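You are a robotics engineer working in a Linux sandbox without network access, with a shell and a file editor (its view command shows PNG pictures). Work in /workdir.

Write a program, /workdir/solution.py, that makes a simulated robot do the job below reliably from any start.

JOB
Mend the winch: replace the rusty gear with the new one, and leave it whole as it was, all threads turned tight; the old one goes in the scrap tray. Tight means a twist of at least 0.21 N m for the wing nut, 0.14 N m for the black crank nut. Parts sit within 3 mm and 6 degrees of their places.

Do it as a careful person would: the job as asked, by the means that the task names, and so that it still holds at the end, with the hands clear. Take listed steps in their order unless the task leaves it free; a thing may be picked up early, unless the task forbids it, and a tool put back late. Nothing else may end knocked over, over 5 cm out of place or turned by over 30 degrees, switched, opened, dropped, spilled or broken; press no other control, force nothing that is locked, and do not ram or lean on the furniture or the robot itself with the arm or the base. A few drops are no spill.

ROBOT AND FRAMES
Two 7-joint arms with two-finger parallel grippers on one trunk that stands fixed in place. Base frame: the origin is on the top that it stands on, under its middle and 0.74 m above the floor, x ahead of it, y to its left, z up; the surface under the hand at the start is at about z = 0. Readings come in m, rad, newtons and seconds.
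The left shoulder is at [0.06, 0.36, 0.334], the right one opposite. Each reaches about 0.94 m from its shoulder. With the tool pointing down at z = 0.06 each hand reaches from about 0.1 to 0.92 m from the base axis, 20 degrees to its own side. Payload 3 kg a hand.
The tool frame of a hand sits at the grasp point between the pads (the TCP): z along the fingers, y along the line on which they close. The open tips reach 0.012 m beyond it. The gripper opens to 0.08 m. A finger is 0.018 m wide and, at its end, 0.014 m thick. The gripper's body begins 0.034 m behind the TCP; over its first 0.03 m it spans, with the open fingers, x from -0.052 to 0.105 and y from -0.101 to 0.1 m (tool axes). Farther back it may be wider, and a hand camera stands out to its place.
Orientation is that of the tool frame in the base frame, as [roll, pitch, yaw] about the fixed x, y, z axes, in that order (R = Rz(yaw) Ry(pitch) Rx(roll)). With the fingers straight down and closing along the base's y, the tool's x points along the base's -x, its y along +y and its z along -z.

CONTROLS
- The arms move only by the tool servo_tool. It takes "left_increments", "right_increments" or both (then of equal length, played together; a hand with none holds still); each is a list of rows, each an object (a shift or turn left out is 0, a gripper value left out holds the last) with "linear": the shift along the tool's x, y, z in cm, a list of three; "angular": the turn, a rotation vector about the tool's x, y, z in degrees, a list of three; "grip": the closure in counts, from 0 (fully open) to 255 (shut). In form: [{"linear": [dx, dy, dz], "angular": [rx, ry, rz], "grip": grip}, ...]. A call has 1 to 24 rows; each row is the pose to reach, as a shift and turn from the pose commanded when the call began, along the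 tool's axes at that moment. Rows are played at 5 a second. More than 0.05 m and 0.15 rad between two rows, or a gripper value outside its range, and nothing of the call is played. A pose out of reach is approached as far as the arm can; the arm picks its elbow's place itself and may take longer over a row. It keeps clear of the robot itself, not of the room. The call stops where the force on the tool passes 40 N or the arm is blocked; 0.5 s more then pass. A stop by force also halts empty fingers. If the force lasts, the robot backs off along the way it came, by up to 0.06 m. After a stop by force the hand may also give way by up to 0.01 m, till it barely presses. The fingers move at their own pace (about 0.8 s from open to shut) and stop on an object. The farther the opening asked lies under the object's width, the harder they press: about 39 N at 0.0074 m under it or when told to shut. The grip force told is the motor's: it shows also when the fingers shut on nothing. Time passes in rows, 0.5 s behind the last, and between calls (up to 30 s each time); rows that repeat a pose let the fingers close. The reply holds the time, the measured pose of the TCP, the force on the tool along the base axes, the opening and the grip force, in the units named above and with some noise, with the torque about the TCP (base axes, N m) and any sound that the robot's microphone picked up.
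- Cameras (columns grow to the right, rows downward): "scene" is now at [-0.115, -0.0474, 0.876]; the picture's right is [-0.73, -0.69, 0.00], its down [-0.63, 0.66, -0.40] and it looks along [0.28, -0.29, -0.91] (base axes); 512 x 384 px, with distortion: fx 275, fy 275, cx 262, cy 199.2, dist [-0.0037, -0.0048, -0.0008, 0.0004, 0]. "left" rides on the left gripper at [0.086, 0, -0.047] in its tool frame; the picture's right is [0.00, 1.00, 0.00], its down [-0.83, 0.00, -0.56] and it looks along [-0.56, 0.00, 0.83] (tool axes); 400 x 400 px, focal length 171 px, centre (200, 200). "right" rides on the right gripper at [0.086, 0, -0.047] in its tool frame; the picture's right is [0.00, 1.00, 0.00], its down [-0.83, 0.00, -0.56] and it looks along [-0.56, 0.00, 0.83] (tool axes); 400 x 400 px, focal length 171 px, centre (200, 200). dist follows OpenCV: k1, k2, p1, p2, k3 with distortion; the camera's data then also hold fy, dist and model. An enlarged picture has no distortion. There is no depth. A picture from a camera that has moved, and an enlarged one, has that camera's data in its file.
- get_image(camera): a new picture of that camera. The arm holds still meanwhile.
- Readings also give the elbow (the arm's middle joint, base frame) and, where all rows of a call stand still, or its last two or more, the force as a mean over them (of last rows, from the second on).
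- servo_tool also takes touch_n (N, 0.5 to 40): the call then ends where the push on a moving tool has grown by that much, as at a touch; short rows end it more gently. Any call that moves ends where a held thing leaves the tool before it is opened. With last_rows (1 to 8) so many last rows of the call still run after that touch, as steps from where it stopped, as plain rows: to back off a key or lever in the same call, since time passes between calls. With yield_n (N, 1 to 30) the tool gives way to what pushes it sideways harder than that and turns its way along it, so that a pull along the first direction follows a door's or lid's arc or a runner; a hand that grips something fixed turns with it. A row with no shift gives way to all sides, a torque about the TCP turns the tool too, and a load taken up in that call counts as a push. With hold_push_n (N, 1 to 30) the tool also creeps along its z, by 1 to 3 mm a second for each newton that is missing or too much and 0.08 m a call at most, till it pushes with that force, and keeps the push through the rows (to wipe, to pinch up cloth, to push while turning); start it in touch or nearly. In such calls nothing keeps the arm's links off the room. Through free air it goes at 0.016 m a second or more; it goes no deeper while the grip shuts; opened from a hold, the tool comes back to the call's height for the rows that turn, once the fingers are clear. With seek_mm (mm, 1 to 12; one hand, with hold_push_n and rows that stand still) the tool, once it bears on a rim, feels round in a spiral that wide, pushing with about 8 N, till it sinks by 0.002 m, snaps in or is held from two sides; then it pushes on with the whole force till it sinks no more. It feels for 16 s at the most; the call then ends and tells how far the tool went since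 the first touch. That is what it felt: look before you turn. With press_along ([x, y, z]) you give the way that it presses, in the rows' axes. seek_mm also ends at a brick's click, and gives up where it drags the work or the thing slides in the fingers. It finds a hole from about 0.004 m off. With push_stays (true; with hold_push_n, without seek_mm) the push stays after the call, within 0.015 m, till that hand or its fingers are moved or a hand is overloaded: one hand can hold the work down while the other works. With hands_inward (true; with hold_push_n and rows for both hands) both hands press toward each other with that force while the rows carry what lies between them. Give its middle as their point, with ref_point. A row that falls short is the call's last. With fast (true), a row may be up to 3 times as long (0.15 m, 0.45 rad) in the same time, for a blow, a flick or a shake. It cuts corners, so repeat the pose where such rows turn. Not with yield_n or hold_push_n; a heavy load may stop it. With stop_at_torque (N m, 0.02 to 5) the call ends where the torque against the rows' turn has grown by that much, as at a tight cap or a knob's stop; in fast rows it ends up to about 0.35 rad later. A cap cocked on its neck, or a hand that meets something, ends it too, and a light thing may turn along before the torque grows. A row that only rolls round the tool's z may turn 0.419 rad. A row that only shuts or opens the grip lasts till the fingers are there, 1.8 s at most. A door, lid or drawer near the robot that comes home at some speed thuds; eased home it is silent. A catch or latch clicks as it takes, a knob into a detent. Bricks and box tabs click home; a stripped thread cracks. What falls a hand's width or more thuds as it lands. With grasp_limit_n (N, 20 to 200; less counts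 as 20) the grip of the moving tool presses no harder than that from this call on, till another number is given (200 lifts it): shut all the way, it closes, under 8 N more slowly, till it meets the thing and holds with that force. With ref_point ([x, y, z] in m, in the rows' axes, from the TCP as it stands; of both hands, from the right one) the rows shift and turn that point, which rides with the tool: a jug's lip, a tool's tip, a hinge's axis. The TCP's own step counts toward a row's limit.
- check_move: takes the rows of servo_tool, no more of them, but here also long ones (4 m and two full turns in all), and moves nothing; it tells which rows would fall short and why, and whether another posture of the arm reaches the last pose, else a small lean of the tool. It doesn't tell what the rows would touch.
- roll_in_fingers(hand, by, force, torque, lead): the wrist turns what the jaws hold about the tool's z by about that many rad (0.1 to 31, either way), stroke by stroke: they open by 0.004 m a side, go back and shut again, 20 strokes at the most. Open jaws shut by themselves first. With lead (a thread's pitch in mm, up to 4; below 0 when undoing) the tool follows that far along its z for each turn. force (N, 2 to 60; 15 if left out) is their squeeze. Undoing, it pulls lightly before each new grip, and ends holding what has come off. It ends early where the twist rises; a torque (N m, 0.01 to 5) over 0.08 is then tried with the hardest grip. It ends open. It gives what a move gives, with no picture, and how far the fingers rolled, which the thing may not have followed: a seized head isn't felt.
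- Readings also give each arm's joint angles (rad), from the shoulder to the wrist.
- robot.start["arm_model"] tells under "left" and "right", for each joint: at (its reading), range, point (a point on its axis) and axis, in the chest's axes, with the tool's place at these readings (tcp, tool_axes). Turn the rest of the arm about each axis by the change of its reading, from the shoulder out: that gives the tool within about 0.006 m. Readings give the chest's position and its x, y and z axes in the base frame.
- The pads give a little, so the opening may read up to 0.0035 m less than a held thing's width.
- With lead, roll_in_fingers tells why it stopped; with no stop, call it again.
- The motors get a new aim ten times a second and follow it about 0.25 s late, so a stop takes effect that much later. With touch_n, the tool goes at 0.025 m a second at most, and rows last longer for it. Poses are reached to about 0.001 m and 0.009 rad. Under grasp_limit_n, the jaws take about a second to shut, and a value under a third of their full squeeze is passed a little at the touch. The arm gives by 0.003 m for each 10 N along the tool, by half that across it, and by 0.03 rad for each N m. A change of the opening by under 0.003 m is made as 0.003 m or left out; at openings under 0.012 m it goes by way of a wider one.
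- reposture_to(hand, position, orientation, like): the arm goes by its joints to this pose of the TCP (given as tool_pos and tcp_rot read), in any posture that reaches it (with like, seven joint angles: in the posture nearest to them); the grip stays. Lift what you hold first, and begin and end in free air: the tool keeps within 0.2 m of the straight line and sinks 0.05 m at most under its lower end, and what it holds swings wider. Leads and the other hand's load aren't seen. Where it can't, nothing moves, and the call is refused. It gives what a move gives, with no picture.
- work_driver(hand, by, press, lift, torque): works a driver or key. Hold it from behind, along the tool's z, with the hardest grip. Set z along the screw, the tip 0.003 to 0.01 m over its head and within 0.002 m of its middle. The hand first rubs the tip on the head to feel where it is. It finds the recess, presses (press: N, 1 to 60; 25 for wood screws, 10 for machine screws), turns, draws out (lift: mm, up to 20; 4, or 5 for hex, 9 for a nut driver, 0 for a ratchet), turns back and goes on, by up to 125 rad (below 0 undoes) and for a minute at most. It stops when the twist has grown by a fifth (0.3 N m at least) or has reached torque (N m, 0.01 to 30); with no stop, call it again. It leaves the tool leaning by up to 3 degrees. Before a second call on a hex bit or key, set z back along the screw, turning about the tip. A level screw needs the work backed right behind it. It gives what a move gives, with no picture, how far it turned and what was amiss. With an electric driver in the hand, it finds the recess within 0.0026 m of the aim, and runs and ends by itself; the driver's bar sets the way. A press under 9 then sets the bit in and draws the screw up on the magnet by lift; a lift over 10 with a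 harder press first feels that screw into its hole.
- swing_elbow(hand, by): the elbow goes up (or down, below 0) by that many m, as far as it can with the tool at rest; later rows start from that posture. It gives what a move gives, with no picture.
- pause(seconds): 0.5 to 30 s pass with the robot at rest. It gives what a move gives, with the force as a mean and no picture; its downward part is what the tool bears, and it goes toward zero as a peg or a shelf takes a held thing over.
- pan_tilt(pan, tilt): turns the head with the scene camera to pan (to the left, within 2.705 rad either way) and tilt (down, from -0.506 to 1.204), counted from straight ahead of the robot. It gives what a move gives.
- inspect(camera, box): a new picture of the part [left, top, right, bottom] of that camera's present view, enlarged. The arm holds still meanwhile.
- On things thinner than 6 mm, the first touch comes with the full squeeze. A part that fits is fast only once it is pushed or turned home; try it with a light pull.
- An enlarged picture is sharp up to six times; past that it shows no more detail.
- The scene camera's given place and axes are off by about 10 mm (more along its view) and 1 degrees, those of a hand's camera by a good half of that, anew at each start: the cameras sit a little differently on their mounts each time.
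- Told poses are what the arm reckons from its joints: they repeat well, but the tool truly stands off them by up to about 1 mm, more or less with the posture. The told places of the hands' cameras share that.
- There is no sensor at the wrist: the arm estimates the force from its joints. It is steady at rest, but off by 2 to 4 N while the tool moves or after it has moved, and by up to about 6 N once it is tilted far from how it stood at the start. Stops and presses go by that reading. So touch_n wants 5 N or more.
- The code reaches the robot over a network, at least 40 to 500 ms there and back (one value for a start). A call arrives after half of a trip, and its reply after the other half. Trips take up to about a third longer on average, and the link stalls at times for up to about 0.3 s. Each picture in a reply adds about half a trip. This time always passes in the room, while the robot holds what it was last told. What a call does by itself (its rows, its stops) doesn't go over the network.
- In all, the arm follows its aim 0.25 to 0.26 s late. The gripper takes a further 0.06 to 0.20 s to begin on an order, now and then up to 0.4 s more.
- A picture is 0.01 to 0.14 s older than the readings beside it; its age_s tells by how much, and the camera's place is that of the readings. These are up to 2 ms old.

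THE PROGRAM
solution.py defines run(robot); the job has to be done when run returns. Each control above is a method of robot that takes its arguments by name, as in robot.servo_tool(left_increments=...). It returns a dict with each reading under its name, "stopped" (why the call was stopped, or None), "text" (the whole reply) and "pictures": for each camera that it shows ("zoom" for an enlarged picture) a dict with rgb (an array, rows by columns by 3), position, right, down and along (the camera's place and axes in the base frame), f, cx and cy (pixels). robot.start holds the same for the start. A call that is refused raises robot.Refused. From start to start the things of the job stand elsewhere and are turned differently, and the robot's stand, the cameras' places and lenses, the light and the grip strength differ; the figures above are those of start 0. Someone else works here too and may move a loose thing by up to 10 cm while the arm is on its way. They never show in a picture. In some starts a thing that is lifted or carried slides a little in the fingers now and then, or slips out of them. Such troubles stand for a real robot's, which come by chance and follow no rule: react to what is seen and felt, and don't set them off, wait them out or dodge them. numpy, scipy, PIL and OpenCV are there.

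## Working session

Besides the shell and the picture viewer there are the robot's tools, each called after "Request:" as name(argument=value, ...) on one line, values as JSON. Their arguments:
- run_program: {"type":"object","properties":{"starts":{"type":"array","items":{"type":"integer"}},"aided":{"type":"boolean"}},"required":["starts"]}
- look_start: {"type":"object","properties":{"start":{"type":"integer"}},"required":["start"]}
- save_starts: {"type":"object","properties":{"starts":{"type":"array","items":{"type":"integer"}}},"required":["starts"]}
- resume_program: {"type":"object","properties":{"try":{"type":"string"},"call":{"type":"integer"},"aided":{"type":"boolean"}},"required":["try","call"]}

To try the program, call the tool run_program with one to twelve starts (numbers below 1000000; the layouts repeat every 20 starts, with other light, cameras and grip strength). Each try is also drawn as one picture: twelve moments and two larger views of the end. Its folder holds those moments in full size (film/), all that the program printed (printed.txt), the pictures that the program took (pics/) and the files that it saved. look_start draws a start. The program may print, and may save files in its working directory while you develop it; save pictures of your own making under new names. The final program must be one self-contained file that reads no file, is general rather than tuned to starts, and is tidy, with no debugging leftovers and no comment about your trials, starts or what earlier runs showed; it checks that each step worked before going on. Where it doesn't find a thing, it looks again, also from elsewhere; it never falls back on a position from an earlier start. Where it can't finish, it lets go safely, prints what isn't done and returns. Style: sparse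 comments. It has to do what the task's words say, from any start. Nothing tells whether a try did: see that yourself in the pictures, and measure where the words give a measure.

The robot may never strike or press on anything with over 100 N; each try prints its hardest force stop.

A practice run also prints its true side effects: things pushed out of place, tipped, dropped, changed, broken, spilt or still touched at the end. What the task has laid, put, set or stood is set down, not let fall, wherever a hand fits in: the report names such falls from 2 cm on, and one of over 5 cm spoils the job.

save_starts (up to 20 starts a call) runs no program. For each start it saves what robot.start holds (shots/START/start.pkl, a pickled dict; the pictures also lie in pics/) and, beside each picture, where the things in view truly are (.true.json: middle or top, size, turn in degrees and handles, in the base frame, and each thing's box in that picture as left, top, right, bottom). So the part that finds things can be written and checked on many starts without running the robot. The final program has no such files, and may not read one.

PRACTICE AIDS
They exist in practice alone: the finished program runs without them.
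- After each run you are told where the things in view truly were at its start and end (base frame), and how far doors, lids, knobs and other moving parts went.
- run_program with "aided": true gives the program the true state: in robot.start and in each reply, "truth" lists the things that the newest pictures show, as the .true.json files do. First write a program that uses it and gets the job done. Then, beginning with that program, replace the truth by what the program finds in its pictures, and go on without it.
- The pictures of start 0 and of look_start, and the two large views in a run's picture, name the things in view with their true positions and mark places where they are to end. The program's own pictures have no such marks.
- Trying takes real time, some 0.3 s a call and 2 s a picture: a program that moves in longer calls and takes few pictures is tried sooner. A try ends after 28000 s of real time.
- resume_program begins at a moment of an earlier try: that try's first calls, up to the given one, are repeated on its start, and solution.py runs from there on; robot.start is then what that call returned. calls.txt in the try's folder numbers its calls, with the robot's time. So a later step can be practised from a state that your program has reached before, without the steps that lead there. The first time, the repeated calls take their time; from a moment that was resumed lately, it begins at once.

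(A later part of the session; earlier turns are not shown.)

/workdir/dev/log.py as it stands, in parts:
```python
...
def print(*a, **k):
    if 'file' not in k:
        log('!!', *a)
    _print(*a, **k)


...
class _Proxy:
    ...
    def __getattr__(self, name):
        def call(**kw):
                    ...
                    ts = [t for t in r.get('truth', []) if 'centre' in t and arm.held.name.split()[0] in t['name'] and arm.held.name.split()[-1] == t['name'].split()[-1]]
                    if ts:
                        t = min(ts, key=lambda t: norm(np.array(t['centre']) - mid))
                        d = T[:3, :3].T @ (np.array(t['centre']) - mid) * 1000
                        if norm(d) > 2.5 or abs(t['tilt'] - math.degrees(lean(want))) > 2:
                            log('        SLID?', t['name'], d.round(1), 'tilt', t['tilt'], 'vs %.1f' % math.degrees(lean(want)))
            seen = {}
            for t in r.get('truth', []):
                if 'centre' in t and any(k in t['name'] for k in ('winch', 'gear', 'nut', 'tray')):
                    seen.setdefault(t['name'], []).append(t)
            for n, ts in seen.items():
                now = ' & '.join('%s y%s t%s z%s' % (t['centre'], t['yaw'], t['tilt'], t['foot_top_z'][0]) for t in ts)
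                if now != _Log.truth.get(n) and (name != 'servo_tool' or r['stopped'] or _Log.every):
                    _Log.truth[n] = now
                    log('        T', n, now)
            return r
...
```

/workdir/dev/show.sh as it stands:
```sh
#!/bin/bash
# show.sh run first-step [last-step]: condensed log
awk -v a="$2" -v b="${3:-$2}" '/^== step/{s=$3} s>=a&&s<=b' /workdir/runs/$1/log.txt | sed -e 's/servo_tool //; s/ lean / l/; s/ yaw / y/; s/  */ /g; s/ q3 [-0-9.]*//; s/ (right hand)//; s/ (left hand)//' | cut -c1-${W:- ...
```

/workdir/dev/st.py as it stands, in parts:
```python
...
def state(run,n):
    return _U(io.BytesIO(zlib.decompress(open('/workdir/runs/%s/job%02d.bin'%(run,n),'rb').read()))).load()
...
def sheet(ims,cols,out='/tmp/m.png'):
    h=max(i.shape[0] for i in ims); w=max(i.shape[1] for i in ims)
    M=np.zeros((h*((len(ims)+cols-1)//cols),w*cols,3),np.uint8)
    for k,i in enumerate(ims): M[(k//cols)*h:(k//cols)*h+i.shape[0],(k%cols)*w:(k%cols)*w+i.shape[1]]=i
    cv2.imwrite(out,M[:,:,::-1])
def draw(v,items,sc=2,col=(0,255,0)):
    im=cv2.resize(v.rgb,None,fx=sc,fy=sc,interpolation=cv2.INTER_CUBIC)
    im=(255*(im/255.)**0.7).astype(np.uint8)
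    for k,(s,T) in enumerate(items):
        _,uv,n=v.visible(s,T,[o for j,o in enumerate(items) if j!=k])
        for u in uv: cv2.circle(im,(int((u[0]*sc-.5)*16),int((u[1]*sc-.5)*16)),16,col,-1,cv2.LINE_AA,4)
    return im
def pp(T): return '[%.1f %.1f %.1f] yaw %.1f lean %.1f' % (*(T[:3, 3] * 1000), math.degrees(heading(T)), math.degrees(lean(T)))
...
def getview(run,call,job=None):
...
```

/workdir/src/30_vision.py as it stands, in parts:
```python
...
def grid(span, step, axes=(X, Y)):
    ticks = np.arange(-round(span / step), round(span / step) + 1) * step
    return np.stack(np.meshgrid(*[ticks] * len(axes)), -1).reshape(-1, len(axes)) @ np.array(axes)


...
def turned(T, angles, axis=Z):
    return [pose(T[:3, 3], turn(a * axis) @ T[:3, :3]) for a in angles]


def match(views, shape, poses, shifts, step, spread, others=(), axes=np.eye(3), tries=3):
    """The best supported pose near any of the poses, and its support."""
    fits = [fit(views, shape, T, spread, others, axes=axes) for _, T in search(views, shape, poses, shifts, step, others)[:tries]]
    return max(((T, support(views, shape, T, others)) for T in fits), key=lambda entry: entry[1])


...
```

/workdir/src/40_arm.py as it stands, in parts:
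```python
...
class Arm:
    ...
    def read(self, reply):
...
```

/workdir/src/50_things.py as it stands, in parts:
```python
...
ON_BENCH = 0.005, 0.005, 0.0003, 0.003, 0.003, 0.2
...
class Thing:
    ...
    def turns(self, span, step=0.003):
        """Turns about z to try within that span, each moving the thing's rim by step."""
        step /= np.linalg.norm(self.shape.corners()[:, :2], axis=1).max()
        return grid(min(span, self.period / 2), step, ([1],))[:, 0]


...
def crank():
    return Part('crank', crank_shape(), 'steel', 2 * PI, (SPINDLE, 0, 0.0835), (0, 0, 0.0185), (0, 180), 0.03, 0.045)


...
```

```bash
cd /workdir; ls runs | tail -30; ls runs/025* | head -40; cat dev/st.py; cat shots/0/pics/*scene.true.json | head -c 3000
```

```text
019_start30
019_start31
019_start32
019_start33
019_start35
019_start36
019_start37
019_start39
020_start12
021_start0
021_start10
021_start13
021_start16
021_start18
021_start3
021_start6
021_start7
022_start10
022_start12
022_start16
022_start5
023_start12
023_start16
024_start12
025_start10
025_start12
025_start16
025_start21
025_start23
025_start5
runs/025_start10:
calls.txt
film
film.png
job01.bin
job02.bin
job03.bin
job04.bin
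job05.bin
job06.bin
job07.bin
job08.bin
job09.bin
job10.bin
job11.bin
log.txt
pics
printed.txt
solution.py

runs/025_start12:
calls.txt
film
film.png
job01.bin
job02.bin
job03.bin
job04.bin
job05.bin
job06.bin
job07.bin
job08.bin
job09.bin
job10.bin
job11.bin
job12.bin
job13.bin
job14.bin
job15.bin
log.txt
import glob,json,sys,os,pickle,zlib,io
for _f in sorted(glob.glob('/workdir/src/*.py')):
    exec(compile(open(_f).read(),_f,'exec'),globals())
np.set_printoptions(precision=4,suppress=True,linewidth=200)
class _U(pickle.Unpickler):
    def persistent_load(self,n): return globals()[n]
def state(run,n):
    return _U(io.BytesIO(zlib.decompress(open('/workdir/runs/%s/job%02d.bin'%(run,n),'rb').read()))).load()
def loadpic(f):
    f=f.replace('.png','').replace('.json','')
    if not f.startswith('/'): f='/workdir/runs/'+f
    p=json.load(open(f+'.json')); p={k:(np.array(v) if isinstance(v,list) else v) for k,v in p.items()}
    p['rgb']=cv2.imread(f+'.png')[:,:,::-1].copy(); p['name']=f
    return p
def sheet(ims,cols,out='/tmp/m.png'):
    h=max(i.shape[0] for i in ims); w=max(i.shape[1] for i in ims)
    M=np.zeros((h*((len(ims)+cols-1)//cols),w*cols,3),np.uint8)
    for k,i in enumerate(ims): M[(k//cols)*h:(k//cols)*h+i.shape[0],(k%cols)*w:(k%cols)*w+i.shape[1]]=i
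    cv2.imwrite(out,M[:,:,::-1])
def draw(v,items,sc=2,col=(0,255,0)):
    im=cv2.resize(v.rgb,None,fx=sc,fy=sc,interpolation=cv2.INTER_CUBIC)
    im=(255*(im/255.)**0.7).astype(np.uint8)
    for k,(s,T) in enumerate(items):
        _,uv,n=v.visible(s,T,[o for j,o in enumerate(items) if j!=k])
        for u in uv: cv2.circle(im,(int((u[0]*sc-.5)*16),int((u[1]*sc-.5)*16)),16,col,-1,cv2.LINE_AA,4)
    return im
def pp(T): return '[%.1f %.1f %.1f] yaw %.1f lean %.1f' % (*(T[:3, 3] * 1000), math.degrees(heading(T)), math.degrees(lean(T)))
import re
def pictures(run):
    """call number -> (file, side, width, step)"""
    files=sorted((f for f in glob.glob('/workdir/runs/%s/pics/*.png'%run) if not os.path.basename(f).startswith('000')),key=lambda f:int(os.path.basename(f).split('_')[0]))
    out={}; at={}; w={'left':.08,'right':.08}; step=0; calls=[]
    for l in open('/workdir/runs/%s/log.txt'%run):
        if l.startswith('== step'): step=int(l.split()[2])
        m=re.match(r'  #(\d+) (\w+) (\w+)=(\w+)',l)
        if not m: continue
        if m[2]=='servo_tool':
            x=re.search(r' w ([-\d.]+)',l)
            if x: w[m[3].strip('_')]=float(x[1])/1000
            x=re.search(r' t\d+ \[(.*?)\]',l)
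            if x: at[m[3].strip('_')]=np.array(x[1].split(),float)/1000
        if m[2] in('inspect','get_image'): calls.append((int(m[1]),m[4],w.get(m[4]),step,at.get(m[4])))
    for f,c in zip(files[len(files)-len(calls):],calls): out[c[0]]=(f,)+c[1:]
    return out
def last_state(run):
    return state(run,int(sorted(glob.glob('/workdir/runs/%s/job*.bin'%run))[-1][-6:-4]))
def getview(run,call,job=None):
    f,side,w,step,at=pictures(run)[call]; job=job or last_state(run)
    return View(loadpic(f),[a for a in job.arms if a.side==side][0].mount,w,at)
Shape.roughness=0.00025
def rectify(v,T,a,b,px=0.0001,grid=0.005):
    xs=np.arange(a[0],a[1],px); ys=np.arange(b[0],b[1],px)
    P=np.stack(np.broadcast_arrays(xs[None],ys[:,None],0*xs[None]),-1)
    im=sample(v.rgb,v.project(apply(T,P))); im=(255*(im/255.)**0.6).astype(np.uint8); o=im.copy()
    for k in range(-100,100):
        x=int((k*grid-a[0])/px); y=int((k*grid-b[0])/px)
        cv2.line(o,(x,0),(x,len(ys)),(0,255,0) if k else (255,0,0),1); cv2.line(o,(0,y),(len(xs),y),(0,255,0) if k else (255,0,0),1)
    im=cv2.addWeighted(im,0.75,o,0.25,0)
    for k in range(-100,100,2):
        x=int((k*grid-a[0])/px); y=int((k*grid-b[0])/px)
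        cv2.putText(im,'%g'%round(k*grid*1000),(x,12),0,0.4,(255,255,0)); cv2.putText(im,'%g'%round(k*grid*1000),(0,y),0,0.4,(255,255,0))
    return im
{"time_s": 0.0, "things": [{"name": "winch frame", "centre": [0.201, -0.168, 0.055], "size": [0.19, 0.1, 0.11], "yaw": -136.0, "tilt": 0, "foot_top_z": [0.0, 0.11], "box": [196, 206, 254, 235]}, {"name": "new gear", "centre": [0.354, -0.372, 0.044], "size": [0.03, 0.03, 0.087], "yaw": -142.0, "tilt": 0, "foot_top_z": [0.0, 0.087], "box": [231, 141, 241, 161]}, {"name": "winch cover plate", "centre": [0.201, -0.168, 0.06], "size": [0.184, 0.052, 0.012], "yaw": -136.0, "tilt": 0, "foot_top_z": [0.054, 0.066], "box": [193, 207, 252, 224]}, {"name": "winch crank", "centre": [0.204, -0.214, 0.106], "size": [0.029, 0.102, 0.048], "yaw": -136.0, "tilt": 2, "foot_top_z": [0.08, 0.132], "box": [226, 181, 236, 217]}, {"name": "wing nut", "centre": [0.255, -0.115, 0.067], "size": [0.033, 0.015, 0.019], "yaw": -136.0, "tilt": 0, "foot_top_z": [0.058, 0.077], "box": [192, 213, 203, 218]}, {"name": "wing nut", "centre": [0.146, -0.221, 0.067], "size": [0.033, 0.015, 0.019], "yaw": -136.0, "tilt": 0, "foot_top_z": [0.058, 0.077], "box": [241, 212, 252, 217]}, {"name": "black crank nut", "centre": [0.18, -0.188, 0.108], "size": [0.03, 0.03, 0.016], "yaw": -136.0, "tilt": 0, "foot_top_z": [0.1, 0.116], "box": [224, 204, 235, 215]}, {"name": "winch scrap", "top": [0.384, -0.506, 0.004], "size": [0.144, 0.114], "yaw": -118.0}, {"name": "leaflet", "centre": [0.597, -0.23, 0.133], "size": [0.42, 0.193, 0.265], "yaw": -87.0, "tilt": 0, "foot_top_z": [0.0, 0.265], "box": [72, 47, 222, 196]}, {"name": "scrap tray", "centre": [0.384, -0.506, 0.018], "size": [0.15, 0.12, 0.035], "yaw": -118.0, "tilt": 0, "foot_top_z": [0.0, 0.035], "box": [233, 110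, 278, 148]}, {"name": "oil can", "centre": [0.63, 0.18, 0.093], "size": [0.186, 0.078, 0.186], "yaw": -75.0, "tilt": 0, "foot_top_z": [0.0, 0.186], "handles": [[0.654, 0.092, 0.06]], "box": [2, 175, 85, 215]}]}
```

View /workdir/start0/pics/000_scene.png

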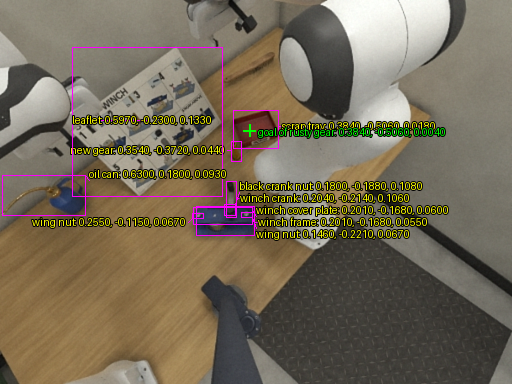

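```bash
cd /workdir; W=150 dev/show.sh 025_start12 12 | head -120
```

```text
== step 12 screw_on wing nut after call 284
 > start_thread wing nut
 > choose wing nut 
 plan ('right', '[0.0 0.0 24.0] y180.0 l0.0', '[220.2 85.9 58.0] yaw -76.1 lean 0.0')
 > grasp right wing nut 
 #285 right=2 t545 [231.4 40.9 135.0] y103.8 l0.2 f[ 0. 2. -1.] tq -0.13 w 69.8 q7 -0.63
 #286 right=10 t547 [290.6 159.1 134.9] y29.2 l0.2 f[-2. 1. 1.] tq -0.24 w 13.9 q7 0.68
 #288 inspect camer=right box=[165, 133, 240, 208]
 T wing nut [0.29, 0.159, 0.01] y30.0 t0 z0.0
 match n298 [290.1 159.0 0.0] y-150.6 l0.0 q 0.73 (0.1s)
 #289 right=1 t549 [290.7 159.0 135.0] y29.4 l0.1 f[-2. 1. 1.] tq -0.25 w 13.9 q7 0.68
 #290 right=3 t550 [291.2 159.5 49.2] y29.4 l0.1 f[-1. 1. 1.] tq 0.00 w 13.9 q7 0.70
 #292 inspect camer=right box=[147, 166, 262, 281]
 match n298 [290.0 158.9 0.0] y-151.0 l0.0 q 0.82 (0.1s)
 #293 right=1 t552 [290.8 158.7 49.0] y28.9 l0.1 f[-1. 2. 0.] tq 0.05 w 13.9 q7 0.71
 #294 right=6 touch=8 t554 [290.8 158.7 23.7] y28.9 l0.1 f[-1. 0. 3.] tq -0.14 w 13.9 q7 0.70
 #295 right=1 t555 [290.8 158.6 23.7] y28.9 l0.1 f[-1. 1. 3.] tq -0.14 w 2.5 q7 0.70
 > lift right wing nut
 #296 right=3 touch=12 t556 [290.5 158.5 35.7] y28.9 l0.1 f[ 0. 1. -0.] tq -0.12 w 2.5 q7 0.70
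 > align wing nut 0.0100
 #297 right=1 t557 [290.4 158.7 48.4] y28.9 l0.2 f[-1. 1. -1.] tq -0.21 w 2.5 q7 0.70
 #298 right=24 t562 [219.3 86.1 112.9] y-154.9 l0.4 f[ 1. 2. -0.] tq -0.24 w 2.5 q7 -2.04
 #299 swing_elbow hand=right by=0.2 t564 [219.7 86.0 113.8] y-155.1 l0.3 f[-1. 2. 2.] tq -0.19 w 2.5 q7 -2.16
 T wing nut [0.22, 0.086, 0.1] y-155.0 t1 z0.09
 #301 inspect camer=right box=[150, 86, 399, 335]
 T wing nut [0.22, 0.086, 0.1] y-155.0 t1 z0.09 & [0.351, 0.0, 0.01] y0.0 t0 z0.0
 match n1866 [238.8 11.6 0.0] y-76.3 l0.0 q 0.80 (0.2s)
 #302 right=1 t566 [220.6 86.1 113.5] y-155.0 l0.4 f[-1. 2. 2.] tq -0.17 w 2.5 q7 -2.17
 #303 swing_elbow hand=right by=0.2 t566 [220.5 86.1 113.5] y-155.0 l0.4 f[-1. 2. 2.] tq -0.16 w 2.5 q7 -2.17
 T wing nut [0.221, 0.086, 0.1] y-155.0 t1 z0.09 & [0.351, 0.0, 0.01] y0.0 t0 z0.0
 > trace_held right
 #305 inspect camer=right box=[145, 194, 265, 314]
 T wing nut [0.221, 0.086, 0.1] y-155.0 t1 z0.09
 nominal q 0.64 [221.0 86.1 89.9] y24.9 l0.5
 match n298 [221.1 86.1 89.9] y24.8 l0.7 q 0.65 (0.1s)
 hold [-0.5 0.0 23.7] y180.0 l0.1 slid False change [0. 0. 0.] [0. 0. 0.] world [221.0 86.2 89.8] yaw 25.0 lean 0.3
 #306 right=3 touch=6 t569 [220.4 86.1 101.6] y-155.0 l0.4 f[-2. 1. 4.] tq -0.06 w 2.5 q7 -2.13
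 #307 right=3 touch=6 t570 [220.1 84.7 91.8] y-155.0 l0.3 f[-1. 2. 2.] tq -0.15 w 2.5 q7 -2.11
 #308 right=3 touch=5 t571 [219.7 85.5 89.0] y-155.0 l0.3 f[-0. 3. 1.] tq -0.15 w 2.5 q7 -2.10 STOP row 3: touch; line
 T winch frame [0.238, 0.012, 0.055] y-76.0 t0 z0.0
 T winch cover plate [0.238, 0.012, 0.06] y-76.0 t0 z0.054
 T wing nut [0.22, 0.085, 0.075] y-155.0 t0 z0.065
 #309 right=17 t575 [220.0 85.9 87.4] y25.0 l0.1 f[-5. -0. -2.] tq 0.02 w 2.5 q7 0.78
 #310 right=2 t576 [220.1 85.9 87.4] y25.0 l0.1 f[ -3. 3. -10.] tq 0.03 w 2.5 q7 0.78
 #311 right=1 t577 [220.1 85.9 87.4] y25.0 l0.1 f[-5. 0. -3.] tq 0.02 w 2.5 q7 0.78
 #312 right=14 t581 [220.3 85.8 88.3] y-155.0 l0.0 f[-2. 3. 3.] tq -0.22 w 2.5 q7 -2.12
 #313 right=10 stop_=0.294 t582 [220.4 85.6 88.1] y160.5 l0.0 f[-1. 1. 3.] tq -0.10 w 2.5 q7 -1.41 STOP row 3: the torque grew by the amount asked; th
 T winch frame [0.239, 0.012, 0.055] y-76.0 t0 z0.0
 T winch cover plate [0.239, 0.012, 0.06] y-76.0 t0 z0.054
 T wing nut [0.22, 0.086, 0.073] y-20.0 t0 z0.063
 > twist wing nut
 #315 right=1 t585 [220.3 85.6 88.1] y160.9 l0.0 f[-0. 2. 2.] tq -0.09 w 6.8 q7 -1.41
 twist -0.03 at 1935
 #317 right=1 t587 [220.3 85.6 88.1] y160.9 l0.0 f[-0. 2. 3.] tq -0.10 w 2.5 q7 -1.41
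 #318 right=8 stop_=0.344 t589 [219.9 85.5 87.6] y25.4 l0.1 f[-4. -1. 4.] tq -0.12 w 2.5 q7 0.75
 #319 right=14 t593 [220.2 85.6 87.2] y-154.4 l0.1 f[-0. 2. 2.] tq -0.09 w 2.5 q7 -2.15
 #320 right=10 stop_=0.344 t597 [220.3 85.8 86.8] y25.4 l0.1 f[-4. 1. 1.] tq -0.06 w 2.5 q7 0.74
 #321 right=14 t601 [220.5 85.8 86.2] y-154.2 l0.0 f[-1. 3. 0.] tq -0.09 w 2.5 q7 -2.19
 #322 right=10 stop_=0.344 t603 [220.1 85.3 85.6] y25.3 l0.0 f[-4. 4. 1.] tq -0.19 w 2.5 q7 0.70
 #323 right=14 t607 [220.5 85.5 86.1] y-154.6 l0.1 f[-1. 2. 3.] tq -0.12 w 2.5 q7 -2.21
 #324 right=10 stop_=0.344 t610 [220.3 85.4 85.6] y25.3 l0.1 f[-4. 3. 2.] tq -0.09 w 2.5 q7 0.67
 #325 right=14 t614 [220.5 85.8 85.2] y-154.2 l0.1 f[-0. 2. 2.] tq -0.03 w 2.5 q7 -2.24
 #326 right=10 stop_=0.344 t617 [220.0 85.5 84.7] y25.2 l0.1 f[-4. 2. 2.] tq -0.02 w 2.5 q7 0.62
 #327 right=14 t621 [220.8 85.9 85.4] y-154.2 l0.2 f[-0. 4. 1.] tq -0.03 w 2.5 q7 -2.29
 #328 right=10 stop_=0.344 t624 [219.9 85.2 84.9] y25.1 l0.2 f[-3. 2. 2.] tq -0.10 w 2.5 q7 0.60
 #329 right=14 t628 [220.5 85.6 84.8] y-154.5 l0.1 f[-2. 2. 1.] tq 0.01 w 2.5 q7 -2.29
 #330 right=10 stop_=0.344 t630 [220.1 85.4 84.3] y25.5 l0.1 f[-1. 1. 1.] tq -0.13 w 2.5 q7 0.54
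 #331 right=14 t635 [220.9 85.7 83.6] y-154.5 l0.1 f[1. 3. 2.] tq -0.14 w 2.5 q7 -2.33
 #332 right=10 stop_=0.344 t638 [220.3 85.1 83.1] y25.3 l0.1 f[-4. 3. 0.] tq -0.16 w 2.5 q7 0.51
 #333 right=14 t642 [220.5 85.6 83.8] y-154.3 l0.3 f[-0. 2. 1.] tq -0.09 w 2.5 q7 -2.37
 #334 right=10 stop_=0.344 t644 [220.7 85.7 83.3] y25.5 l0.0 f[-1. 2. 2.] tq -0.12 w 2.5 q7 0.47
 #335 right=14 t648 [220.6 85.6 83.0] y-154.5 l0.1 f[-1. 2. 2.] tq -0.05 w 2.5 q7 -2.39
 #336 right=10 stop_=0.344 t652 [220.3 85.5 82.5] y25.4 l0.1 f[-1. 2. 3.] tq -0.13 w 2.5 q7 0.44
 #337 right=14 t656 [220.7 85.6 82.5] y-154.3 l0.2 f[-2. 1. 2.] tq -0.02 w 2.5 q7 -2.42
 #338 right=9 stop_=0.344 t659 [220.6 85.1 82.0] y42.8 l0.2 f[0. 2. 2.] tq -0.07 w 2.5 q7 0.14
 #339 right=11 stop_=0.344 t662 [220.5 85.2 81.9] y25.6 l0.2 f[1. 1. 1.] tq 0.13 w 2.5 q7 0.41
 #340 right=14 t666 [220.9 85.2 81.7] y-154.4 l0.2 f[-1. 1. 1.] tq -0.06 w 2.5 q7 -2.44
 #341 right=24 stop_=0.344 t674 [220.9 85.3 81.7] y169.1 l0.1 f[-1. 2. 1.] tq 0.04 w 2.5 q7 -1.84 STOP row 23: the torque grew by the amount asked; th
 T winch frame [0.239, 0.011, 0.055] y-76.0 t0 z0.0
 T new gear [0.246, -0.017, 0.056] y164.0 t0 z0.012
 T winch cover plate [0.239, 0.011, 0.06] y-76.0 t0 z0.054
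 T wing nut [0.221, 0.085, 0.068] y170.0 t0 z0.058
 > twist wing nut
 #343 right=1 t676 [220.9 85.2 81.6] y169.1 l0.1 f[-1. 1. 1.] tq -0.13 w 6.8 q7 -1.84
 twist 0.16 at -36
 #345 right=1 t678 [220.9 85.3 81.6] y169.3 l0.1 f[-2. 1. 1.] tq 0.00 w 2.5 q7 -1.85
 #346 right=24 stop_=0.394 t681 [220.9 85.3 81.6] y158.7 l0.1 f[-1. 1. 2.] tq 0.22 w 2.5 q7 -1.67 STOP row 8: the torque grew by the amount asked; the
 T wing nut [0.221, 0.085, 0.068] y160.0 t0 z0.058
 > twist wing nut
 #348 right=1 t683 [220.9 85.3 81.6] y158.1 l0.1 f[-0. 1. 2.] tq -0.12 w 7.1 q7 -1.66
 twist 0.29 at -46
 #350 right=1 t685 [220.9 85.3 81.6] y158.6 l0.2 f[-0. 1. 2.] tq 0.18 w 2.5 q7 -1.67
 #351 right=24 stop_=0.444 t689 [220.9 85.3 81.6] y144.8 l0.1 f[-2. 1. 2.] tq 0.39 w 4.7 q7 -1.45 STOP row 10: the torque grew by the amount asked; th
 T wing nut [0.221, 0.085, 0.067] y154.0 t0 z0.058
 > twist wing nut
 #353 right=1 t691 [220.9 85.3 81.5] y143.9 l0.1 f[-1. 1. 2.] tq -0.08 w 7.1 q7 -1.43
 twist 0.49 at -60
 #355 right=1 t693 [220.5 85.1 111.7] y143.9 l0.1 f[-0. 1. -0.] tq -0.14 w 7.1 q7 -1.38
```

```bash
cd /workdir; grep -l "left the tool" runs/*/log.txt runs/*/printed.txt runs/*/calls.txt 2>/dev/null | head -20; for f in $(grep -l "left the tool" runs/*/log.txt); do echo $f; grep -B3 -A2 "left the tool" $f | cut -c1-190 | head -24; done; ls runs | sed 's/_start/ /' | awk '{a[$1]=a[$1]" "$2} END{for(k in a) print k, a[k]}' | sort
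```

```text
runs/010_start5/printed.txt
runs/011_start5/printed.txt
runs/014_start5/printed.txt
002  1
003  5
004  5
005  5
006  5
007  5
008  5
009  5
010  5
011  5
012  5
013  5
014  5
015  0 1 14 18 2 6
016  0
017  14 18 2 8
018  20 21 23 24 25 26 27 29
019  30 31 32 33 35 36 37 39
020  12
021  0 10 13 16 18 3 6 7
022  10 12 16 5
023  12 16
024  12
025  10 12 16 21 23 5
```

```bash
cd /workdir; grep -h "^     twist" runs/025*/log.txt | awk '{printf "%s@%s ", $2, $4}'; echo; W=150 dev/show.sh 025_start10 11 | head -40
```

```text
-0.03@1935 0.16@-36 0.29@-46 0.49@-60 -0.02@823 0.39@-35 0.21@-122 0.19@-177 0.18@-178 0.32@-179 0.04@231 0.05@-16 0.12@-19 0.31@-24 0.18@-20 0.08@-21 0.21@-25 0.57@-49 0.13@-22 0.20@-25 0.18@-31 0.23@-33 0.31@-34 -0.03@492 -0.14@6 -0.07@2 0.03@-0 -0.14@-1 -0.15@-11 -0.07@-13 -0.05@-14 -0.01@-15 0.00@-47 -0.03@-48 0.05@-373 -0.08@-13 0.12@-17 0.02@-23 -0.03@-25 0.16@-29 0.11@-40 0.24@-41 0.82@-70 0.10@-18 0.17@-23 -0.06@-32 0.20@-33 0.24@-35 0.44@-47 
== step 11 put_on cover plate after call 271
 > choose cover plate 
 plan ('right', '[-30.0 0.0 15.5] y180.0 l0.0', '[341.0 50.6 54.0] yaw -21.2 lean 0.0')
 > grasp right cover plate 
 #272 right=1 t574 [368.4 40.8 134.7] y68.1 l0.5 f[-0. 1. -1.] tq 0.01 w 34.9 q7 -0.21
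 #273 right=8 t577 [395.3 246.2 134.6] y120.2 l0.2 f[ 0. -1. -2.] tq 0.09 w 69.9 q7 -0.85
 #275 inspect camer=right box=[76, 0, 319, 243]
 T new gear [0.366, 0.04, 0.056] y-22.0 t0 z0.012
 match n1074 [410.3 220.3 0.0] y-60.0 l0.0 q 0.92 (0.3s)
 #276 right=1 t579 [395.2 245.9 134.8] y120.0 l0.1 f[ 1. -1. -2.] tq 0.12 w 69.9 q7 -0.84
 #277 right=4 t581 [395.3 247.0 41.0] y120.1 l0.1 f[ 0. -1. -2.] tq -0.02 w 69.9 q7 -0.81
 #279 inspect camer=right box=[11, 0, 385, 374]
 T winch cover plate [0.396, 0.281, 0.006] y-58.0 t0 z0.0
 match n1074 [418.9 228.2 -0.0] y-68.7 l0.0 q 0.16 (0.3s)
 match n1074 [417.1 248.5 0.0] y121.7 l0.0 q 0.55 (1.1s)
 #280 right=24 t589 [432.7 223.0 40.8] y-58.4 l0.3 f[ 1. -0. -2.] tq 0.05 w 69.9 q7 1.85
 #281 right=6 touch=8 t591 [432.7 223.2 15.5] y-58.1 l0.3 f[-0. -0. -1.] tq 0.03 w 69.9 q7 1.85
 #282 right=1 t593 [432.7 223.2 15.7] y-58.1 l0.3 f[-1. -1. -0.] tq 0.07 w 45.8 q7 1.85
!! the fingers missed the cover plate
 > recover
 #283 right=1 t594 [432.8 223.2 15.8] y-58.1 l0.0 f[ 0. -0. -1.] tq 0.01 w 51.8 q7 1.85
 #284 right=4 t596 [432.2 223.0 134.9] y-58.1 l0.1 f[ 0. 1. -3.] tq 0.05 w 51.8 q7 1.88
 > choose cover plate 
 plan None
 > park cover plate 
 > choose cover plate 
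 plan ('left', '[-30.0 0.0 17.4] y180.0 l20.1', '[410.0 260.0 0.0] yaw 120.0 lean 0.0')
 > grasp left cover plate 
 #285 right=24 t602 [356.1 -481.8 137.6] y-4.3 l0.2 f[ 1. 0. -2.] tq 0.04 w 51.8 q7 0.09
 #286 right=8 t604 [304.6 -611.4 329.1] y-0.6 l0.2 f[ 2. -0. -2.] tq 0.05 w 51.8 q7 -0.28
 #287 swing_elbow hand=right by=0.2 t606 [305.0 -611.4 328.6] y-0.7 l0.1 f[ 1. -1. -1.] tq -0.01 w 51.8 q7 -0.68
 #288 left_=14 t609 [432.4 223.7 133.6] y-58.0 l19.7 f[ 0. -0. -1.] tq -0.06 w 69.9 q7 -1.60
 #290 inspect camer=left box=[80, 0, 344, 264]
 match n1074 [415.0 250.2 0.0] y122.1 l0.0 q 0.46 (0.3s)
 match n1074 [415.3 249.7 0.0] y-57.9 l0.0 q 0.46 (1.1s)
!! the cover plate is not where it was
 > recover
 #291 left_=1 t613 [432.4 224.2 133.7] y-57.9 l19.7 f[ 0. -1. -1.] tq -0.06 w 75.9 q7 -1.61
 > find right cover plate
!! Not done: the cover plate is lost
```

```bash
cd /workdir; for r in 010_start5 011_start5 014_start5; do echo == $r; grep -B4 -A3 "left the tool" runs/$r/printed.txt | cut -c1-200 | head -24; done
```

```text
== 010_start5
      winch frame [0.335, 0.196, 0.055] -94.0 0 [0.0, 0.11]; wing nut [0.199, 0.14, 0.01] -64.0 0 [0.0, 0.019]; wing nut [0.329, 0.12, 0.071] -79.0 0 [0.061, 0.08]
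turn t 345.9 p [328.5 118.6  90.6] e [0.  0.1 0.6] yaw 195.3 e -0.31 f [-0.2 -0.3  1.8] tq [ 0.03 -0.07 -0.15] w 0.0022 q3 -0.35 q7 -2.55  ['stops so far: 2, the hardest at 40 N']
pull t 346.7 p [328.6 118.7  90.6] e [-2.  -1.6 -3.5] yaw 195.5 e -0.13 f [-3.5 -3.3 -5.1] tq [-0.11 -0.23 -0.14] w 0.0022 q3 -0.35 q7 -2.55  ['stops so far: 2, the hardest at 40 N']
      winch frame [0.335, 0.196, 0.055] -94.0 0 [0.0, 0.11]; wing nut [0.199, 0.14, 0.01] -64.0 0 [0.0, 0.019]; wing nut [0.331, 0.12, 0.071] 18.0 0 [0.061, 0.08]
turn t 354.0 p [330.8 120.6  91.7] e [0. 0. 0.] yaw 60.7 e 0.00 f [-2.1 -1.5  0.9] tq [ 0.03 -0.23 -0.05] w 0.0 q3 -0.77 q7 -0.46 stopped in row 3 (right hand): the held thing left the tool; the comma
pull t 354.8 p [330.8 120.4  95.1] e [ 0.2  0.1 -0.1] yaw 60.6 e -0.11 f [-0.2 -0.5 -0.7] tq [ 0.1  -0.11 -0.2 ] w 0.0 q3 -0.77 q7 -0.45  ['stops so far: 2, the hardest at 40 N']
      winch frame [0.336, 0.195, 0.055] -94.0 0 [0.0, 0.11]; wing nut [0.199, 0.14, 0.01] -64.0 0 [0.0, 0.019]; wing nut [0.331, 0.119, 0.071] 39.0 0 [0.061, 0.08]
      wing nut [0.199, 0.14, 0.01] -64.0 0 [0.0, 0.019]; wing nut [0.331, 0.119, 0.071] 39.0 0 [0.061, 0.08]
== 011_start5
      wing nut [0.289, 0.265, 0.068] -148.0 0 [0.059, 0.078]; wing nut [0.32, 0.117, 0.068] -37.0 0 [0.058, 0.077]
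down t 305.8 p [334.  225.9  76.2] e [-5.6  2.   7.2] yaw 85.3 e 0.29 f [ 0.1 -1.5  0.1] tq [ 0.31 -0.13  0.06] w 0.0698 q3 0.59 q7 -0.01  ['stops so far: 2, the hardest at 50 N']
grip t 307.2 p [332.9 226.4  75.8] e [-6.7  2.5  6.8] yaw 86.6 e 1.61 f [-2.3 -0.5 -1.3] tq [ 0.01 -0.07  0.49] w 0.005 q3 0.59 q7 -0.03  ['stops so far: 2, the hardest at 50 N']
rest t 308.3 p [332.9 226.4  75.8] e [-6.7  2.5  6.8] yaw 86.6 e 1.61 f [-2.4 -0.5 -1.3] tq [ 0.02 -0.09  0.5 ] w 0.005 q3 0.59 q7 -0.03  ['stops so far: 2, the hardest at 50 N']
up t 310.1 p [334.7 225.8  96.9] e [0. 0. 0.] yaw 85.3 e 0.00 f [ 0.2  0.1 -0.6] tq [-0.1  -0.22  0.02] w 0.0 q3 0.61 q7 -0.02 stopped in row 5 (right hand): the held thing left the tool; the commande
      winch frame [0.314, 0.193, 0.055] -94.0 0 [0.0, 0.11]; winch cover plate [0.314, 0.192, 0.06] -94.0 0 [0.054, 0.066]; rusty gear [0.313, 0.164, 0.056] -105.0 0 [0.012, 0.099]
up t 311.8 p [334.  225.8 116.4] e [-0.7  0.  -0.5] yaw 85.3 e 0.00 f [-0.2 -0.2 -1.6] tq [ 0.09 -0.25 -0.21] w 0.0 q3 0.62 q7 -0.03  ['stops so far: 2, the hardest at 50 N']
      winch frame [0.314, 0.193, 0.055] -94.0 0 [0.0, 0.11]; winch cover plate [0.314, 0.192, 0.06] -94.0 0 [0.054, 0.066]; rusty gear [0.313, 0.164, 0.056] -105.0 0 [0.012, 0.099]
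== 014_start5
up t 340.3 p [333.3 165.6 115.9] e [-0.2 -1.  -1.1] yaw -4.9 e 0.10 f [ 0.1 -0.4 -5.2] tq [ 0.14 -0.09 -0.22] w 0.0168 q3 0.48 q7 1.43  
      winch frame [0.336, 0.195, 0.055] -95.0 0 [0.0, 0.11]; rusty gear [0.334, 0.166, 0.075] -95.0 0 [0.032, 0.119]
up t 341.5 p [333.1 165.9 136.5] e [-0.4 -0.7 -0.5] yaw -4.9 e 0.10 f [ 1.1  0.6 -5.5] tq [-0.16  0.08 -0.07] w 0.0169 q3 0.53 q7 1.42  
      winch frame [0.336, 0.195, 0.055] -95.0 0 [0.0, 0.11]; rusty gear [0.333, 0.166, 0.095] -95.0 0 [0.052, 0.139]
up t 342.9 p [333.6 165.9 156.4] e [0. 0. 0.] yaw -4.9 e 0.00 f [ 1.3 -0.2 -1.6] tq [-0.04 -0.1  -0.07] w 0.0 q3 0.55 q7 1.40 stopped in row 3 (right hand): the held thing left the tool; the commanded
      winch frame [0.336, 0.195, 0.055] -95.0 0 [0.0, 0.11]; rusty gear [0.334, 0.166, 0.056] -88.0 0 [0.012, 0.099]
up t 344.1 p [333.6 165.7 176.8] e [ 0.  -0.2  0.4] yaw -4.9 e 0.00 f [ 1.  -2.9 -2.4] tq [ 0.21 -0.01 -0.04] w 0.0 q3 0.57 q7 1.37  
      winch frame [0.336, 0.195, 0.055] -95.0 0 [0.0, 0.11]; rusty gear [0.334, 0.166, 0.056] -88.0 0 [0.012, 0.099]
```

```bash
cd /workdir; sed -i "s/for k in ('winch', 'gear', 'nut', 'tray')/for k in ('winch', 'gear', 'nut', 'tray')/" dev/log.py; W=140 dev/show.sh 025_start16 14 15 | grep -v "match\|inspect" | cut -c1-130 | head -70
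```

```text
== step 14 put_on crank after call 428
 > choose crank 
 plan ('left', '[0.0 0.0 18.5] y0.0 l0.0', '[292.0 49.5 83.5] yaw -117.6 lean 0.0')
 > grasp left crank 
 #429 left_=1 t982 [270.4 8.2 135.0] y-38.8 l0.3 f[1. 0. 1.] tq -0.10 w 7.0 q7 0.30
 #430 left_=11 t986 [389.6 -101.5 134.5] y-120.5 l0.2 f[-1. 2. 0.] tq 0.10 w 44.9 q7 -0.67
 #431 swing_elbow hand=left by=0.2 t987 [389.6 -101.4 134.9] y-120.3 l0.1 f[1. 2. 1.] tq 0.04 w 44.9 q7 -0.95
 T wing nut [0.34, 0.143, 0.067] y-134.0 t0 z0.058 & [0.27, 0.008, 0.067] y142.0 t0 z0.058
 #434 left_=1 t990 [389.9 -101.3 134.9] y-121.8 l0.0 f[ 0. 2. -0.] tq -0.05 w 44.9 q7 -0.97
 #435 left_=4 t992 [390.3 -101.2 43.7] y-121.8 l0.1 f[1. 0. 2.] tq -0.02 w 44.9 q7 -0.89
 #438 left_=1 t995 [390.3 -100.9 44.0] y-122.3 l0.0 f[1. 1. 2.] tq 0.03 w 44.9 q7 -0.90
 #439 left_=5 touch=8 t997 [390.1 -100.5 18.7] y-122.3 l0.0 f[1. 2. 2.] tq -0.02 w 44.9 q7 -0.88
 #440 left_=1 t998 [390.1 -100.5 18.8] y-122.3 l0.0 f[1. 2. 2.] tq -0.03 w 32.4 q7 -0.88
 > lift left crank
 #441 left_=3 touch=12 t1000 [389.8 -100.6 30.4] y-122.3 l0.1 f[1. 1. 0.] tq 0.07 w 32.4 q7 -0.89
 > align crank 0.0275
 #442 left_=9 t1002 [291.8 49.2 151.7] y-118.0 l0.2 f[ 2. -1. -1.] tq -0.02 w 32.4 q7 -1.24
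 #443 swing_elbow hand=left by=0.2 t1004 [292.0 48.8 151.5] y-118.0 l0.1 f[ 1. -1. -1.] tq -0.03 w 32.4 q7 -1.24
 T winch crank [0.323, 0.034, 0.157] y-117.0 t0 z0.133
 #446 left_=1 t1007 [291.9 49.6 152.0] y-118.4 l0.0 f[ 1. 0. -1.] tq -0.03 w 32.4 q7 -1.25
 #447 swing_elbow hand=left by=0.2 t1008 [291.9 49.5 151.6] y-118.3 l0.0 f[ 2. -0. -1.] tq -0.04 w 32.4 q7 -1.25
 T winch crank [0.323, 0.034, 0.157] y-118.0 t0 z0.133
 > trace_held left
 nominal q 0.70 [292.5 50.3 132.8] y-118.3 l0.3
 hold [0.8 0.0 18.8] y0.0 l0.0 slid False change [-0. 0. 0.] [0. 0. 0.] world [292.2 50.2 132.8] yaw -118.3 lean 0.0
 #450 left_=3 touch=6 t1012 [291.9 49.6 139.7] y-118.3 l0.0 f[1. 2. 0.] tq 0.10 w 32.4 q7 -1.22
 #451 left_=3 touch=6 t1013 [291.4 49.5 129.9] y-118.3 l0.0 f[ 1. -0. 1.] tq -0.02 w 32.4 q7 -1.19
 #452 left_=7 touch=6 t1015 [292.3 48.9 117.6] y-118.3 l0.0 f[ 2. -0. -0.] tq 0.00 w 32.4 q7 -1.14 STOP row 5: touch; line
 T winch crank [0.323, 0.033, 0.123] y-118.0 t1 z0.098
 > wiggle crank 0.0006
 #453 left_=24 hold_=5 t1020 [292.1 49.2 117.5] y-118.3 l0.1 f[ 1. 1. -0.] tq 0.13 w 32.4 q7 -1.14
 #454 left_=1 t1021 [292.0 49.5 119.6] y-118.2 l0.1 f[-1. 2. -2.] tq -0.13 w 32.4 q7 -1.15
 #455 left_=5 touch=6 t1023 [292.1 48.9 117.3] y-118.2 l0.1 f[-1. 2. 1.] tq -0.02 w 32.4 q7 -1.14 STOP row 3: touch; line
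 T new gear [0.292, 0.05, 0.056] y1.0 t0 z0.012
 T winch crank [0.323, 0.033, 0.122] y-118.0 t1 z0.098
 > wiggle crank 0.0010
 #456 left_=24 hold_=5 t1028 [291.4 49.0 101.4] y-118.2 l0.3 f[ 2. -0. 2.] tq 0.03 w 32.4 q7 -1.05
 #457 left_=1 t1029 [291.5 49.1 103.3] y-118.2 l0.3 f[-0. 1. 0.] tq -0.08 w 32.4 q7 -1.06
 #458 left_=1 touch=6 t1031 [291.8 48.7 101.6] y-118.2 l0.3 f[1. 4. 1.] tq -0.08 w 32.4 q7 -1.05 STOP row 1: touch; line
 T winch crank [0.323, 0.034, 0.107] y-117.0 t0 z0.082
 #459 left_=1 t1032 [291.8 48.7 101.5] y-118.2 l0.3 f[1. 3. 0.] tq -0.08 w 44.5 q7 -1.05
 #460 left_=2 t1033 [291.1 48.8 131.6] y-118.2 l0.3 f[ 2. 0. -1.] tq -0.04 w 44.5 q7 -1.19
== step 15 screw_on black nut after call 460
 > start_thread black nut
 > choose black nut 
 plan ('left', '[0.0 0.0 15.5] y-90.0 l0.0', '[291.7 49.9 100.0] yaw 2.1 lean 0.0')
 > grasp left black nut 
 #461 left_=1 t1034 [291.4 48.9 134.8] y-118.2 l0.4 f[ 1. 1. -1.] tq -0.09 w 44.5 q7 -1.20
 #462 left_=4 t1036 [190.7 80.4 134.6] y-120.3 l0.4 f[ 1. 1. -1.] tq -0.09 w 39.4 q7 -1.25
 #463 swing_elbow hand=left by=0.2 t1038 [190.2 80.1 134.8] y-120.3 l0.3 f[1. 0. 0.] tq 0.00 w 39.4 q7 -1.08
 T new gear [0.292, 0.05, 0.056] y1.0 t1 z0.012
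 T winch crank [0.323, 0.033, 0.106] y-119.0 t3 z0.078
 #466 left_=1 t1041 [190.2 80.1 134.9] y-120.3 l0.2 f[1. 1. 0.] tq 0.00 w 39.4 q7 -1.08
 #467 left_=4 t1042 [188.6 76.7 47.8] y-121.4 l2.0 f[-3. -5. 4.] tq -0.16 w 39.4 q7 -0.63
 #468 left_=1 t1043 [190.4 81.8 37.5] y-120.7 l0.7 f[-4. -1. 1.] tq -0.06 w 39.4 q7 -0.70
 #469 left_=1 t1044 [188.7 81.5 35.8] y-117.9 l1.4 f[1. 0. 1.] tq -0.05 w 39.4 q7 -0.70
!! the left arm fell short
 > recover
 #470 left_=1 t1046 [188.8 81.5 35.7] y-117.9 l1.4 f[1. 0. 2.] tq -0.05 w 45.6 q7 -0.70
 #471 left_=4 t1047 [189.7 81.6 135.2] y-117.8 l1.5 f[ 2. 1. -1.] tq 0.03 w 45.6 q7 -1.28
 > start_thread black nut
 > choose black nut 
 plan ('left', '[0.0 0.0 15.5] y-90.0 l0.0', '[291.7 49.9 100.0] yaw 2.1 lean 0.0')
 > grasp left black nut 
 #472 left_=1 t1049 [190.1 79.9 135.1] y-120.1 l0.1 f[1. 0. 0.] tq -0.04 w 39.4 q7 -1.28
 #473 swing_elbow hand=left by=0.2 t1050 [190.2 80.0 135.0] y-120.0 l0.1 f[-0. -0. 1.] tq -0.11 w 39.4 q7 -1.12
 T winch frame [0.315, 0.08, 0.055] y-115.0 t0 z0.0
 T new gear [0.303, 0.054, 0.056] y24.0 t1 z0.012
 T winch cover plate [0.315, 0.08, 0.06] y-115.0 t0 z0.054
 T winch crank [0.338, 0.049, 0.105] y-96.0 t4 z0.078
```

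```bash
cd /workdir; grep -h -A2 "> trace_fitted" runs/025*/log.txt | grep -v "^--" | awk '/trace_fitted/{n=$3$4; next} /match/{printf "%s %s\n", n, $(NF-1); n=n"+"}' | sort | awk '{a[$1]=a[$1]" "$2} END{for(k in a) print k, a[k]}'; grep -h "match" runs/025*/log.txt | awk '{print $2, $(NF-1)}' | sort | awk '{a[$1]=a[$1]" "$2} END{for(k in a) print k, a[k]}' | cut -c1-330
```

```text
wingnut  0.47 0.49 0.68 0.79 0.80 0.81 0.82 0.82 0.82 0.82 0.83 0.83 0.83 0.84 0.85 0.85 0.86 0.86 0.87 0.87 0.87 0.87 0.88 0.89 0.89 0.90
rustygear  0.70 0.73 0.74 0.76 0.80 0.85
crank+  0.50 0.51 0.57 0.58
blacknut  0.68 0.70 0.71 0.72 0.79 0.89
wingnut+  0.79 0.85
crank  0.50 0.51 0.57 0.58 0.60 0.61 0.61 0.64 0.66 0.71 0.72 0.74
coverplate  0.68 0.74 0.78 0.79 0.81 0.85 0.85 0.86 0.87 0.87 0.88 0.88
n298  0.47 0.49 0.49 0.56 0.59 0.60 0.63 0.64 0.65 0.66 0.67 0.67 0.68 0.68 0.68 0.69 0.69 0.69 0.70 0.71 0.73 0.73 0.73 0.73 0.74 0.75 0.75 0.75 0.77 0.78 0.78 0.78 0.78 0.78 0.79 0.79 0.79 0.79 0.79 0.79 0.80 0.80 0.80 0.81 0.81 0.82 0.82 0.82 0.82 0.82 0.82 0.83 0.83 0.83 0.83 0.84 0.85 0.85 0.85 0.86 0.86 0.87 0.87 0.87 0.87
n2462  0.67 0.70 0.71 0.74 0.74 0.75 0.76 0.77 0.77 0.78 0.80
n2164  0.70 0.73 0.76 0.76 0.77 0.77 0.78 0.79 0.79 0.84 0.84
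n438  0.50 0.51 0.54 0.55 0.59 0.60
n792  0.71 0.74 0.78 0.79 0.79 0.79 0.79 0.80 0.81 0.82 0.86
n228  0.19 0.27 0.27 0.28 0.31 0.39 0.39 0.41 0.55 0.57 0.59 0.63 0.64 0.64 0.65 0.66 0.68 0.68 0.68 0.69 0.69 0.70 0.70 0.70 0.71 0.71 0.71 0.71 0.71 0.72 0.72 0.73 0.73 0.73 0.73 0.74 0.74 0.75 0.76 0.76 0.76 0.77 0.77 0.79 0.80 0.85
n564  0.77 0.78 0.79 0.84 0.85 0.85
n2902  0.61 0.69 0.70 0.71 0.75 0.76 0.76
n3034  0.24 0.25 0.26 0.35 0.38 0.43 0.46 0.54 0.60 0.62 0.64 0.65 0.65 0.65 0.66 0.66 0.68 0.68 0.68 0.69 0.70 0.71 0.72 0.73 0.74 0.74 0.75 0.75 0.76 0.76 0.77 0.77 0.77 0.77 0.77 0.77 0.78 0.78 0.78 0.78 0.78 0.79 0.79 0.79 0.79 0.80
n132  0.68 0.70 0.71 0.72 0.72 0.75 0.75 0.79 0.80 0.83 0.83 0.85 0.86 0.86 0.86 0.87 0.88 0.89 0.89 0.91 0.91 0.91 0.91 0.92 0.92 0.93 0.93 0.93 0.93 0.93 0.94 0.95
n1074  0.16 0.46 0.46 0.55 0.68 0.69 0.70 0.73 0.74 0.78 0.78 0.78 0.79 0.80 0.80 0.81 0.82 0.83 0.83 0.84 0.85 0.85 0.86 0.86 0.87 0.87 0.87 0.87 0.88 0.88 0.89 0.89 0.89 0.90 0.90 0.91 0.91 0.92
n440  0.50 0.50 0.50 0.51 0.51 0.52 0.54 0.55 0.55 0.57 0.57 0.58 0.58 0.60 0.60 0.61 0.61 0.62 0.64 0.66 0.66 0.67 0.69 0.70 0.71 0.71 0.71 0.71 0.71 0.72 0.74 0.76 0.76 0.76
n1866  0.66 0.73 0.74 0.75 0.77 0.77 0.77 0.77 0.78 0.80 0.80 0.81 0.82 0.84 0.85 0.85
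```

```bash
cd /workdir; grep -B3 "match n440" runs/025_start16/log.txt runs/025_start12/log.txt | grep "inspect\|match" | cut -c1-130; cat > /tmp/a.py <<'E'
exec(open('/workdir/dev/st.py').read())
ims=[]
for run,call,n,fitted in (('025_start16',433,14,0),('025_start16',437,14,0)):
    job=state(run,n); v=getview(run,call)
    T,q=match([v],job.crank.shape,turned(job.crank.pose,job.crank.turns(.1)),grid(.004,.001),.001,ON_BENCH); print(q,pp(T))
    ims+= [draw(v,[(job.crank.shape,T)],sc=2), draw(v,[],sc=2)]
sheet(ims,2)
E
python3 /tmp/a.py
```

```text
runs/025_start16/log.txt-     match n3034 [305.0 73.7 0.0] yaw -117.5 lean 0.0 q 0.80 (0.4s)
runs/025_start16/log.txt:     match n440 [292.2 48.1 84.6] yaw -117.7 lean 0.1 q 0.74 (0.1s)
runs/025_start16/log.txt-     match n2902 [305.6 74.0 -0.0] yaw -117.7 lean 0.0 q 0.71 (0.3s)
runs/025_start16/log.txt:     match n440 [292.1 48.3 83.2] yaw -115.1 lean 0.2 q 0.61 (0.1s)
runs/025_start16/log.txt:     match n440 [388.9 -100.8 14.8] yaw -120.1 lean 0.6 q 0.55 (0.2s)
runs/025_start16/log.txt-  #433 inspect camer=left box=[159, 102, 318, 261]
runs/025_start16/log.txt:     match n440 [390.6 -100.2 -0.0] yaw -121.6 lean 0.0 q 0.76 (0.2s)
runs/025_start16/log.txt-  #437 inspect camer=left box=[129, 127, 399, 397]
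runs/025_start16/log.txt:     match n440 [390.7 -100.0 0.0] yaw -122.0 lean 0.0 q 0.70 (0.2s)
runs/025_start16/log.txt-  #449 inspect camer=left box=[122, 123, 399, 400]
runs/025_start16/log.txt:     match n440 [292.4 50.0 132.7] yaw -118.1 lean 0.7 q 0.71 (0.1s)
runs/025_start12/log.txt-     match n3034 [240.2 14.9 0.0] yaw -75.1 lean 0.0 q 0.75 (0.4s)
runs/025_start12/log.txt:     match n440 [246.6 -13.6 82.4] yaw -75.7 lean 0.2 q 0.66 (0.1s)
runs/025_start12/log.txt-  #86 inspect camer=right box=[1, 55, 285, 339]
runs/025_start12/log.txt-     match n2902 [239.5 14.4 -0.0] yaw -75.3 lean 0.0 q 0.76 (0.3s)
runs/025_start12/log.txt:     match n440 [246.9 -13.5 83.3] yaw -76.3 lean 0.2 q 0.60 (0.1s)
runs/025_start12/log.txt-  #94 inspect camer=right box=[0, 127, 273, 400]
runs/025_start12/log.txt:     match n440 [387.3 37.8 13.7] yaw 30.0 lean 1.6 q 0.54 (0.1s)
runs/025_start12/log.txt-  #418 inspect camer=right box=[86, 101, 238, 253]
runs/025_start12/log.txt:     match n440 [390.3 39.2 -0.0] yaw 32.1 lean 0.0 q 0.71 (0.2s)
runs/025_start12/log.txt-  #422 inspect camer=right box=[0, 117, 265, 382]
runs/025_start12/log.txt:     match n440 [390.0 39.3 0.0] yaw 32.0 lean 0.0 q 0.76 (0.2s)
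runs/025_start12/log.txt-  #434 inspect camer=right box=[0, 127, 273, 400]
runs/025_start12/log.txt:     match n440 [245.0 -16.0 133.3] yaw -76.5 lean 0.3 q 0.66 (0.2s)
0.7542183641521166 [390.4 -100.4 0.0] yaw -122.1 lean 0.0
0.7393377981379112 [390.9 -100.0 0.0] yaw -122.2 lean 0.0
```

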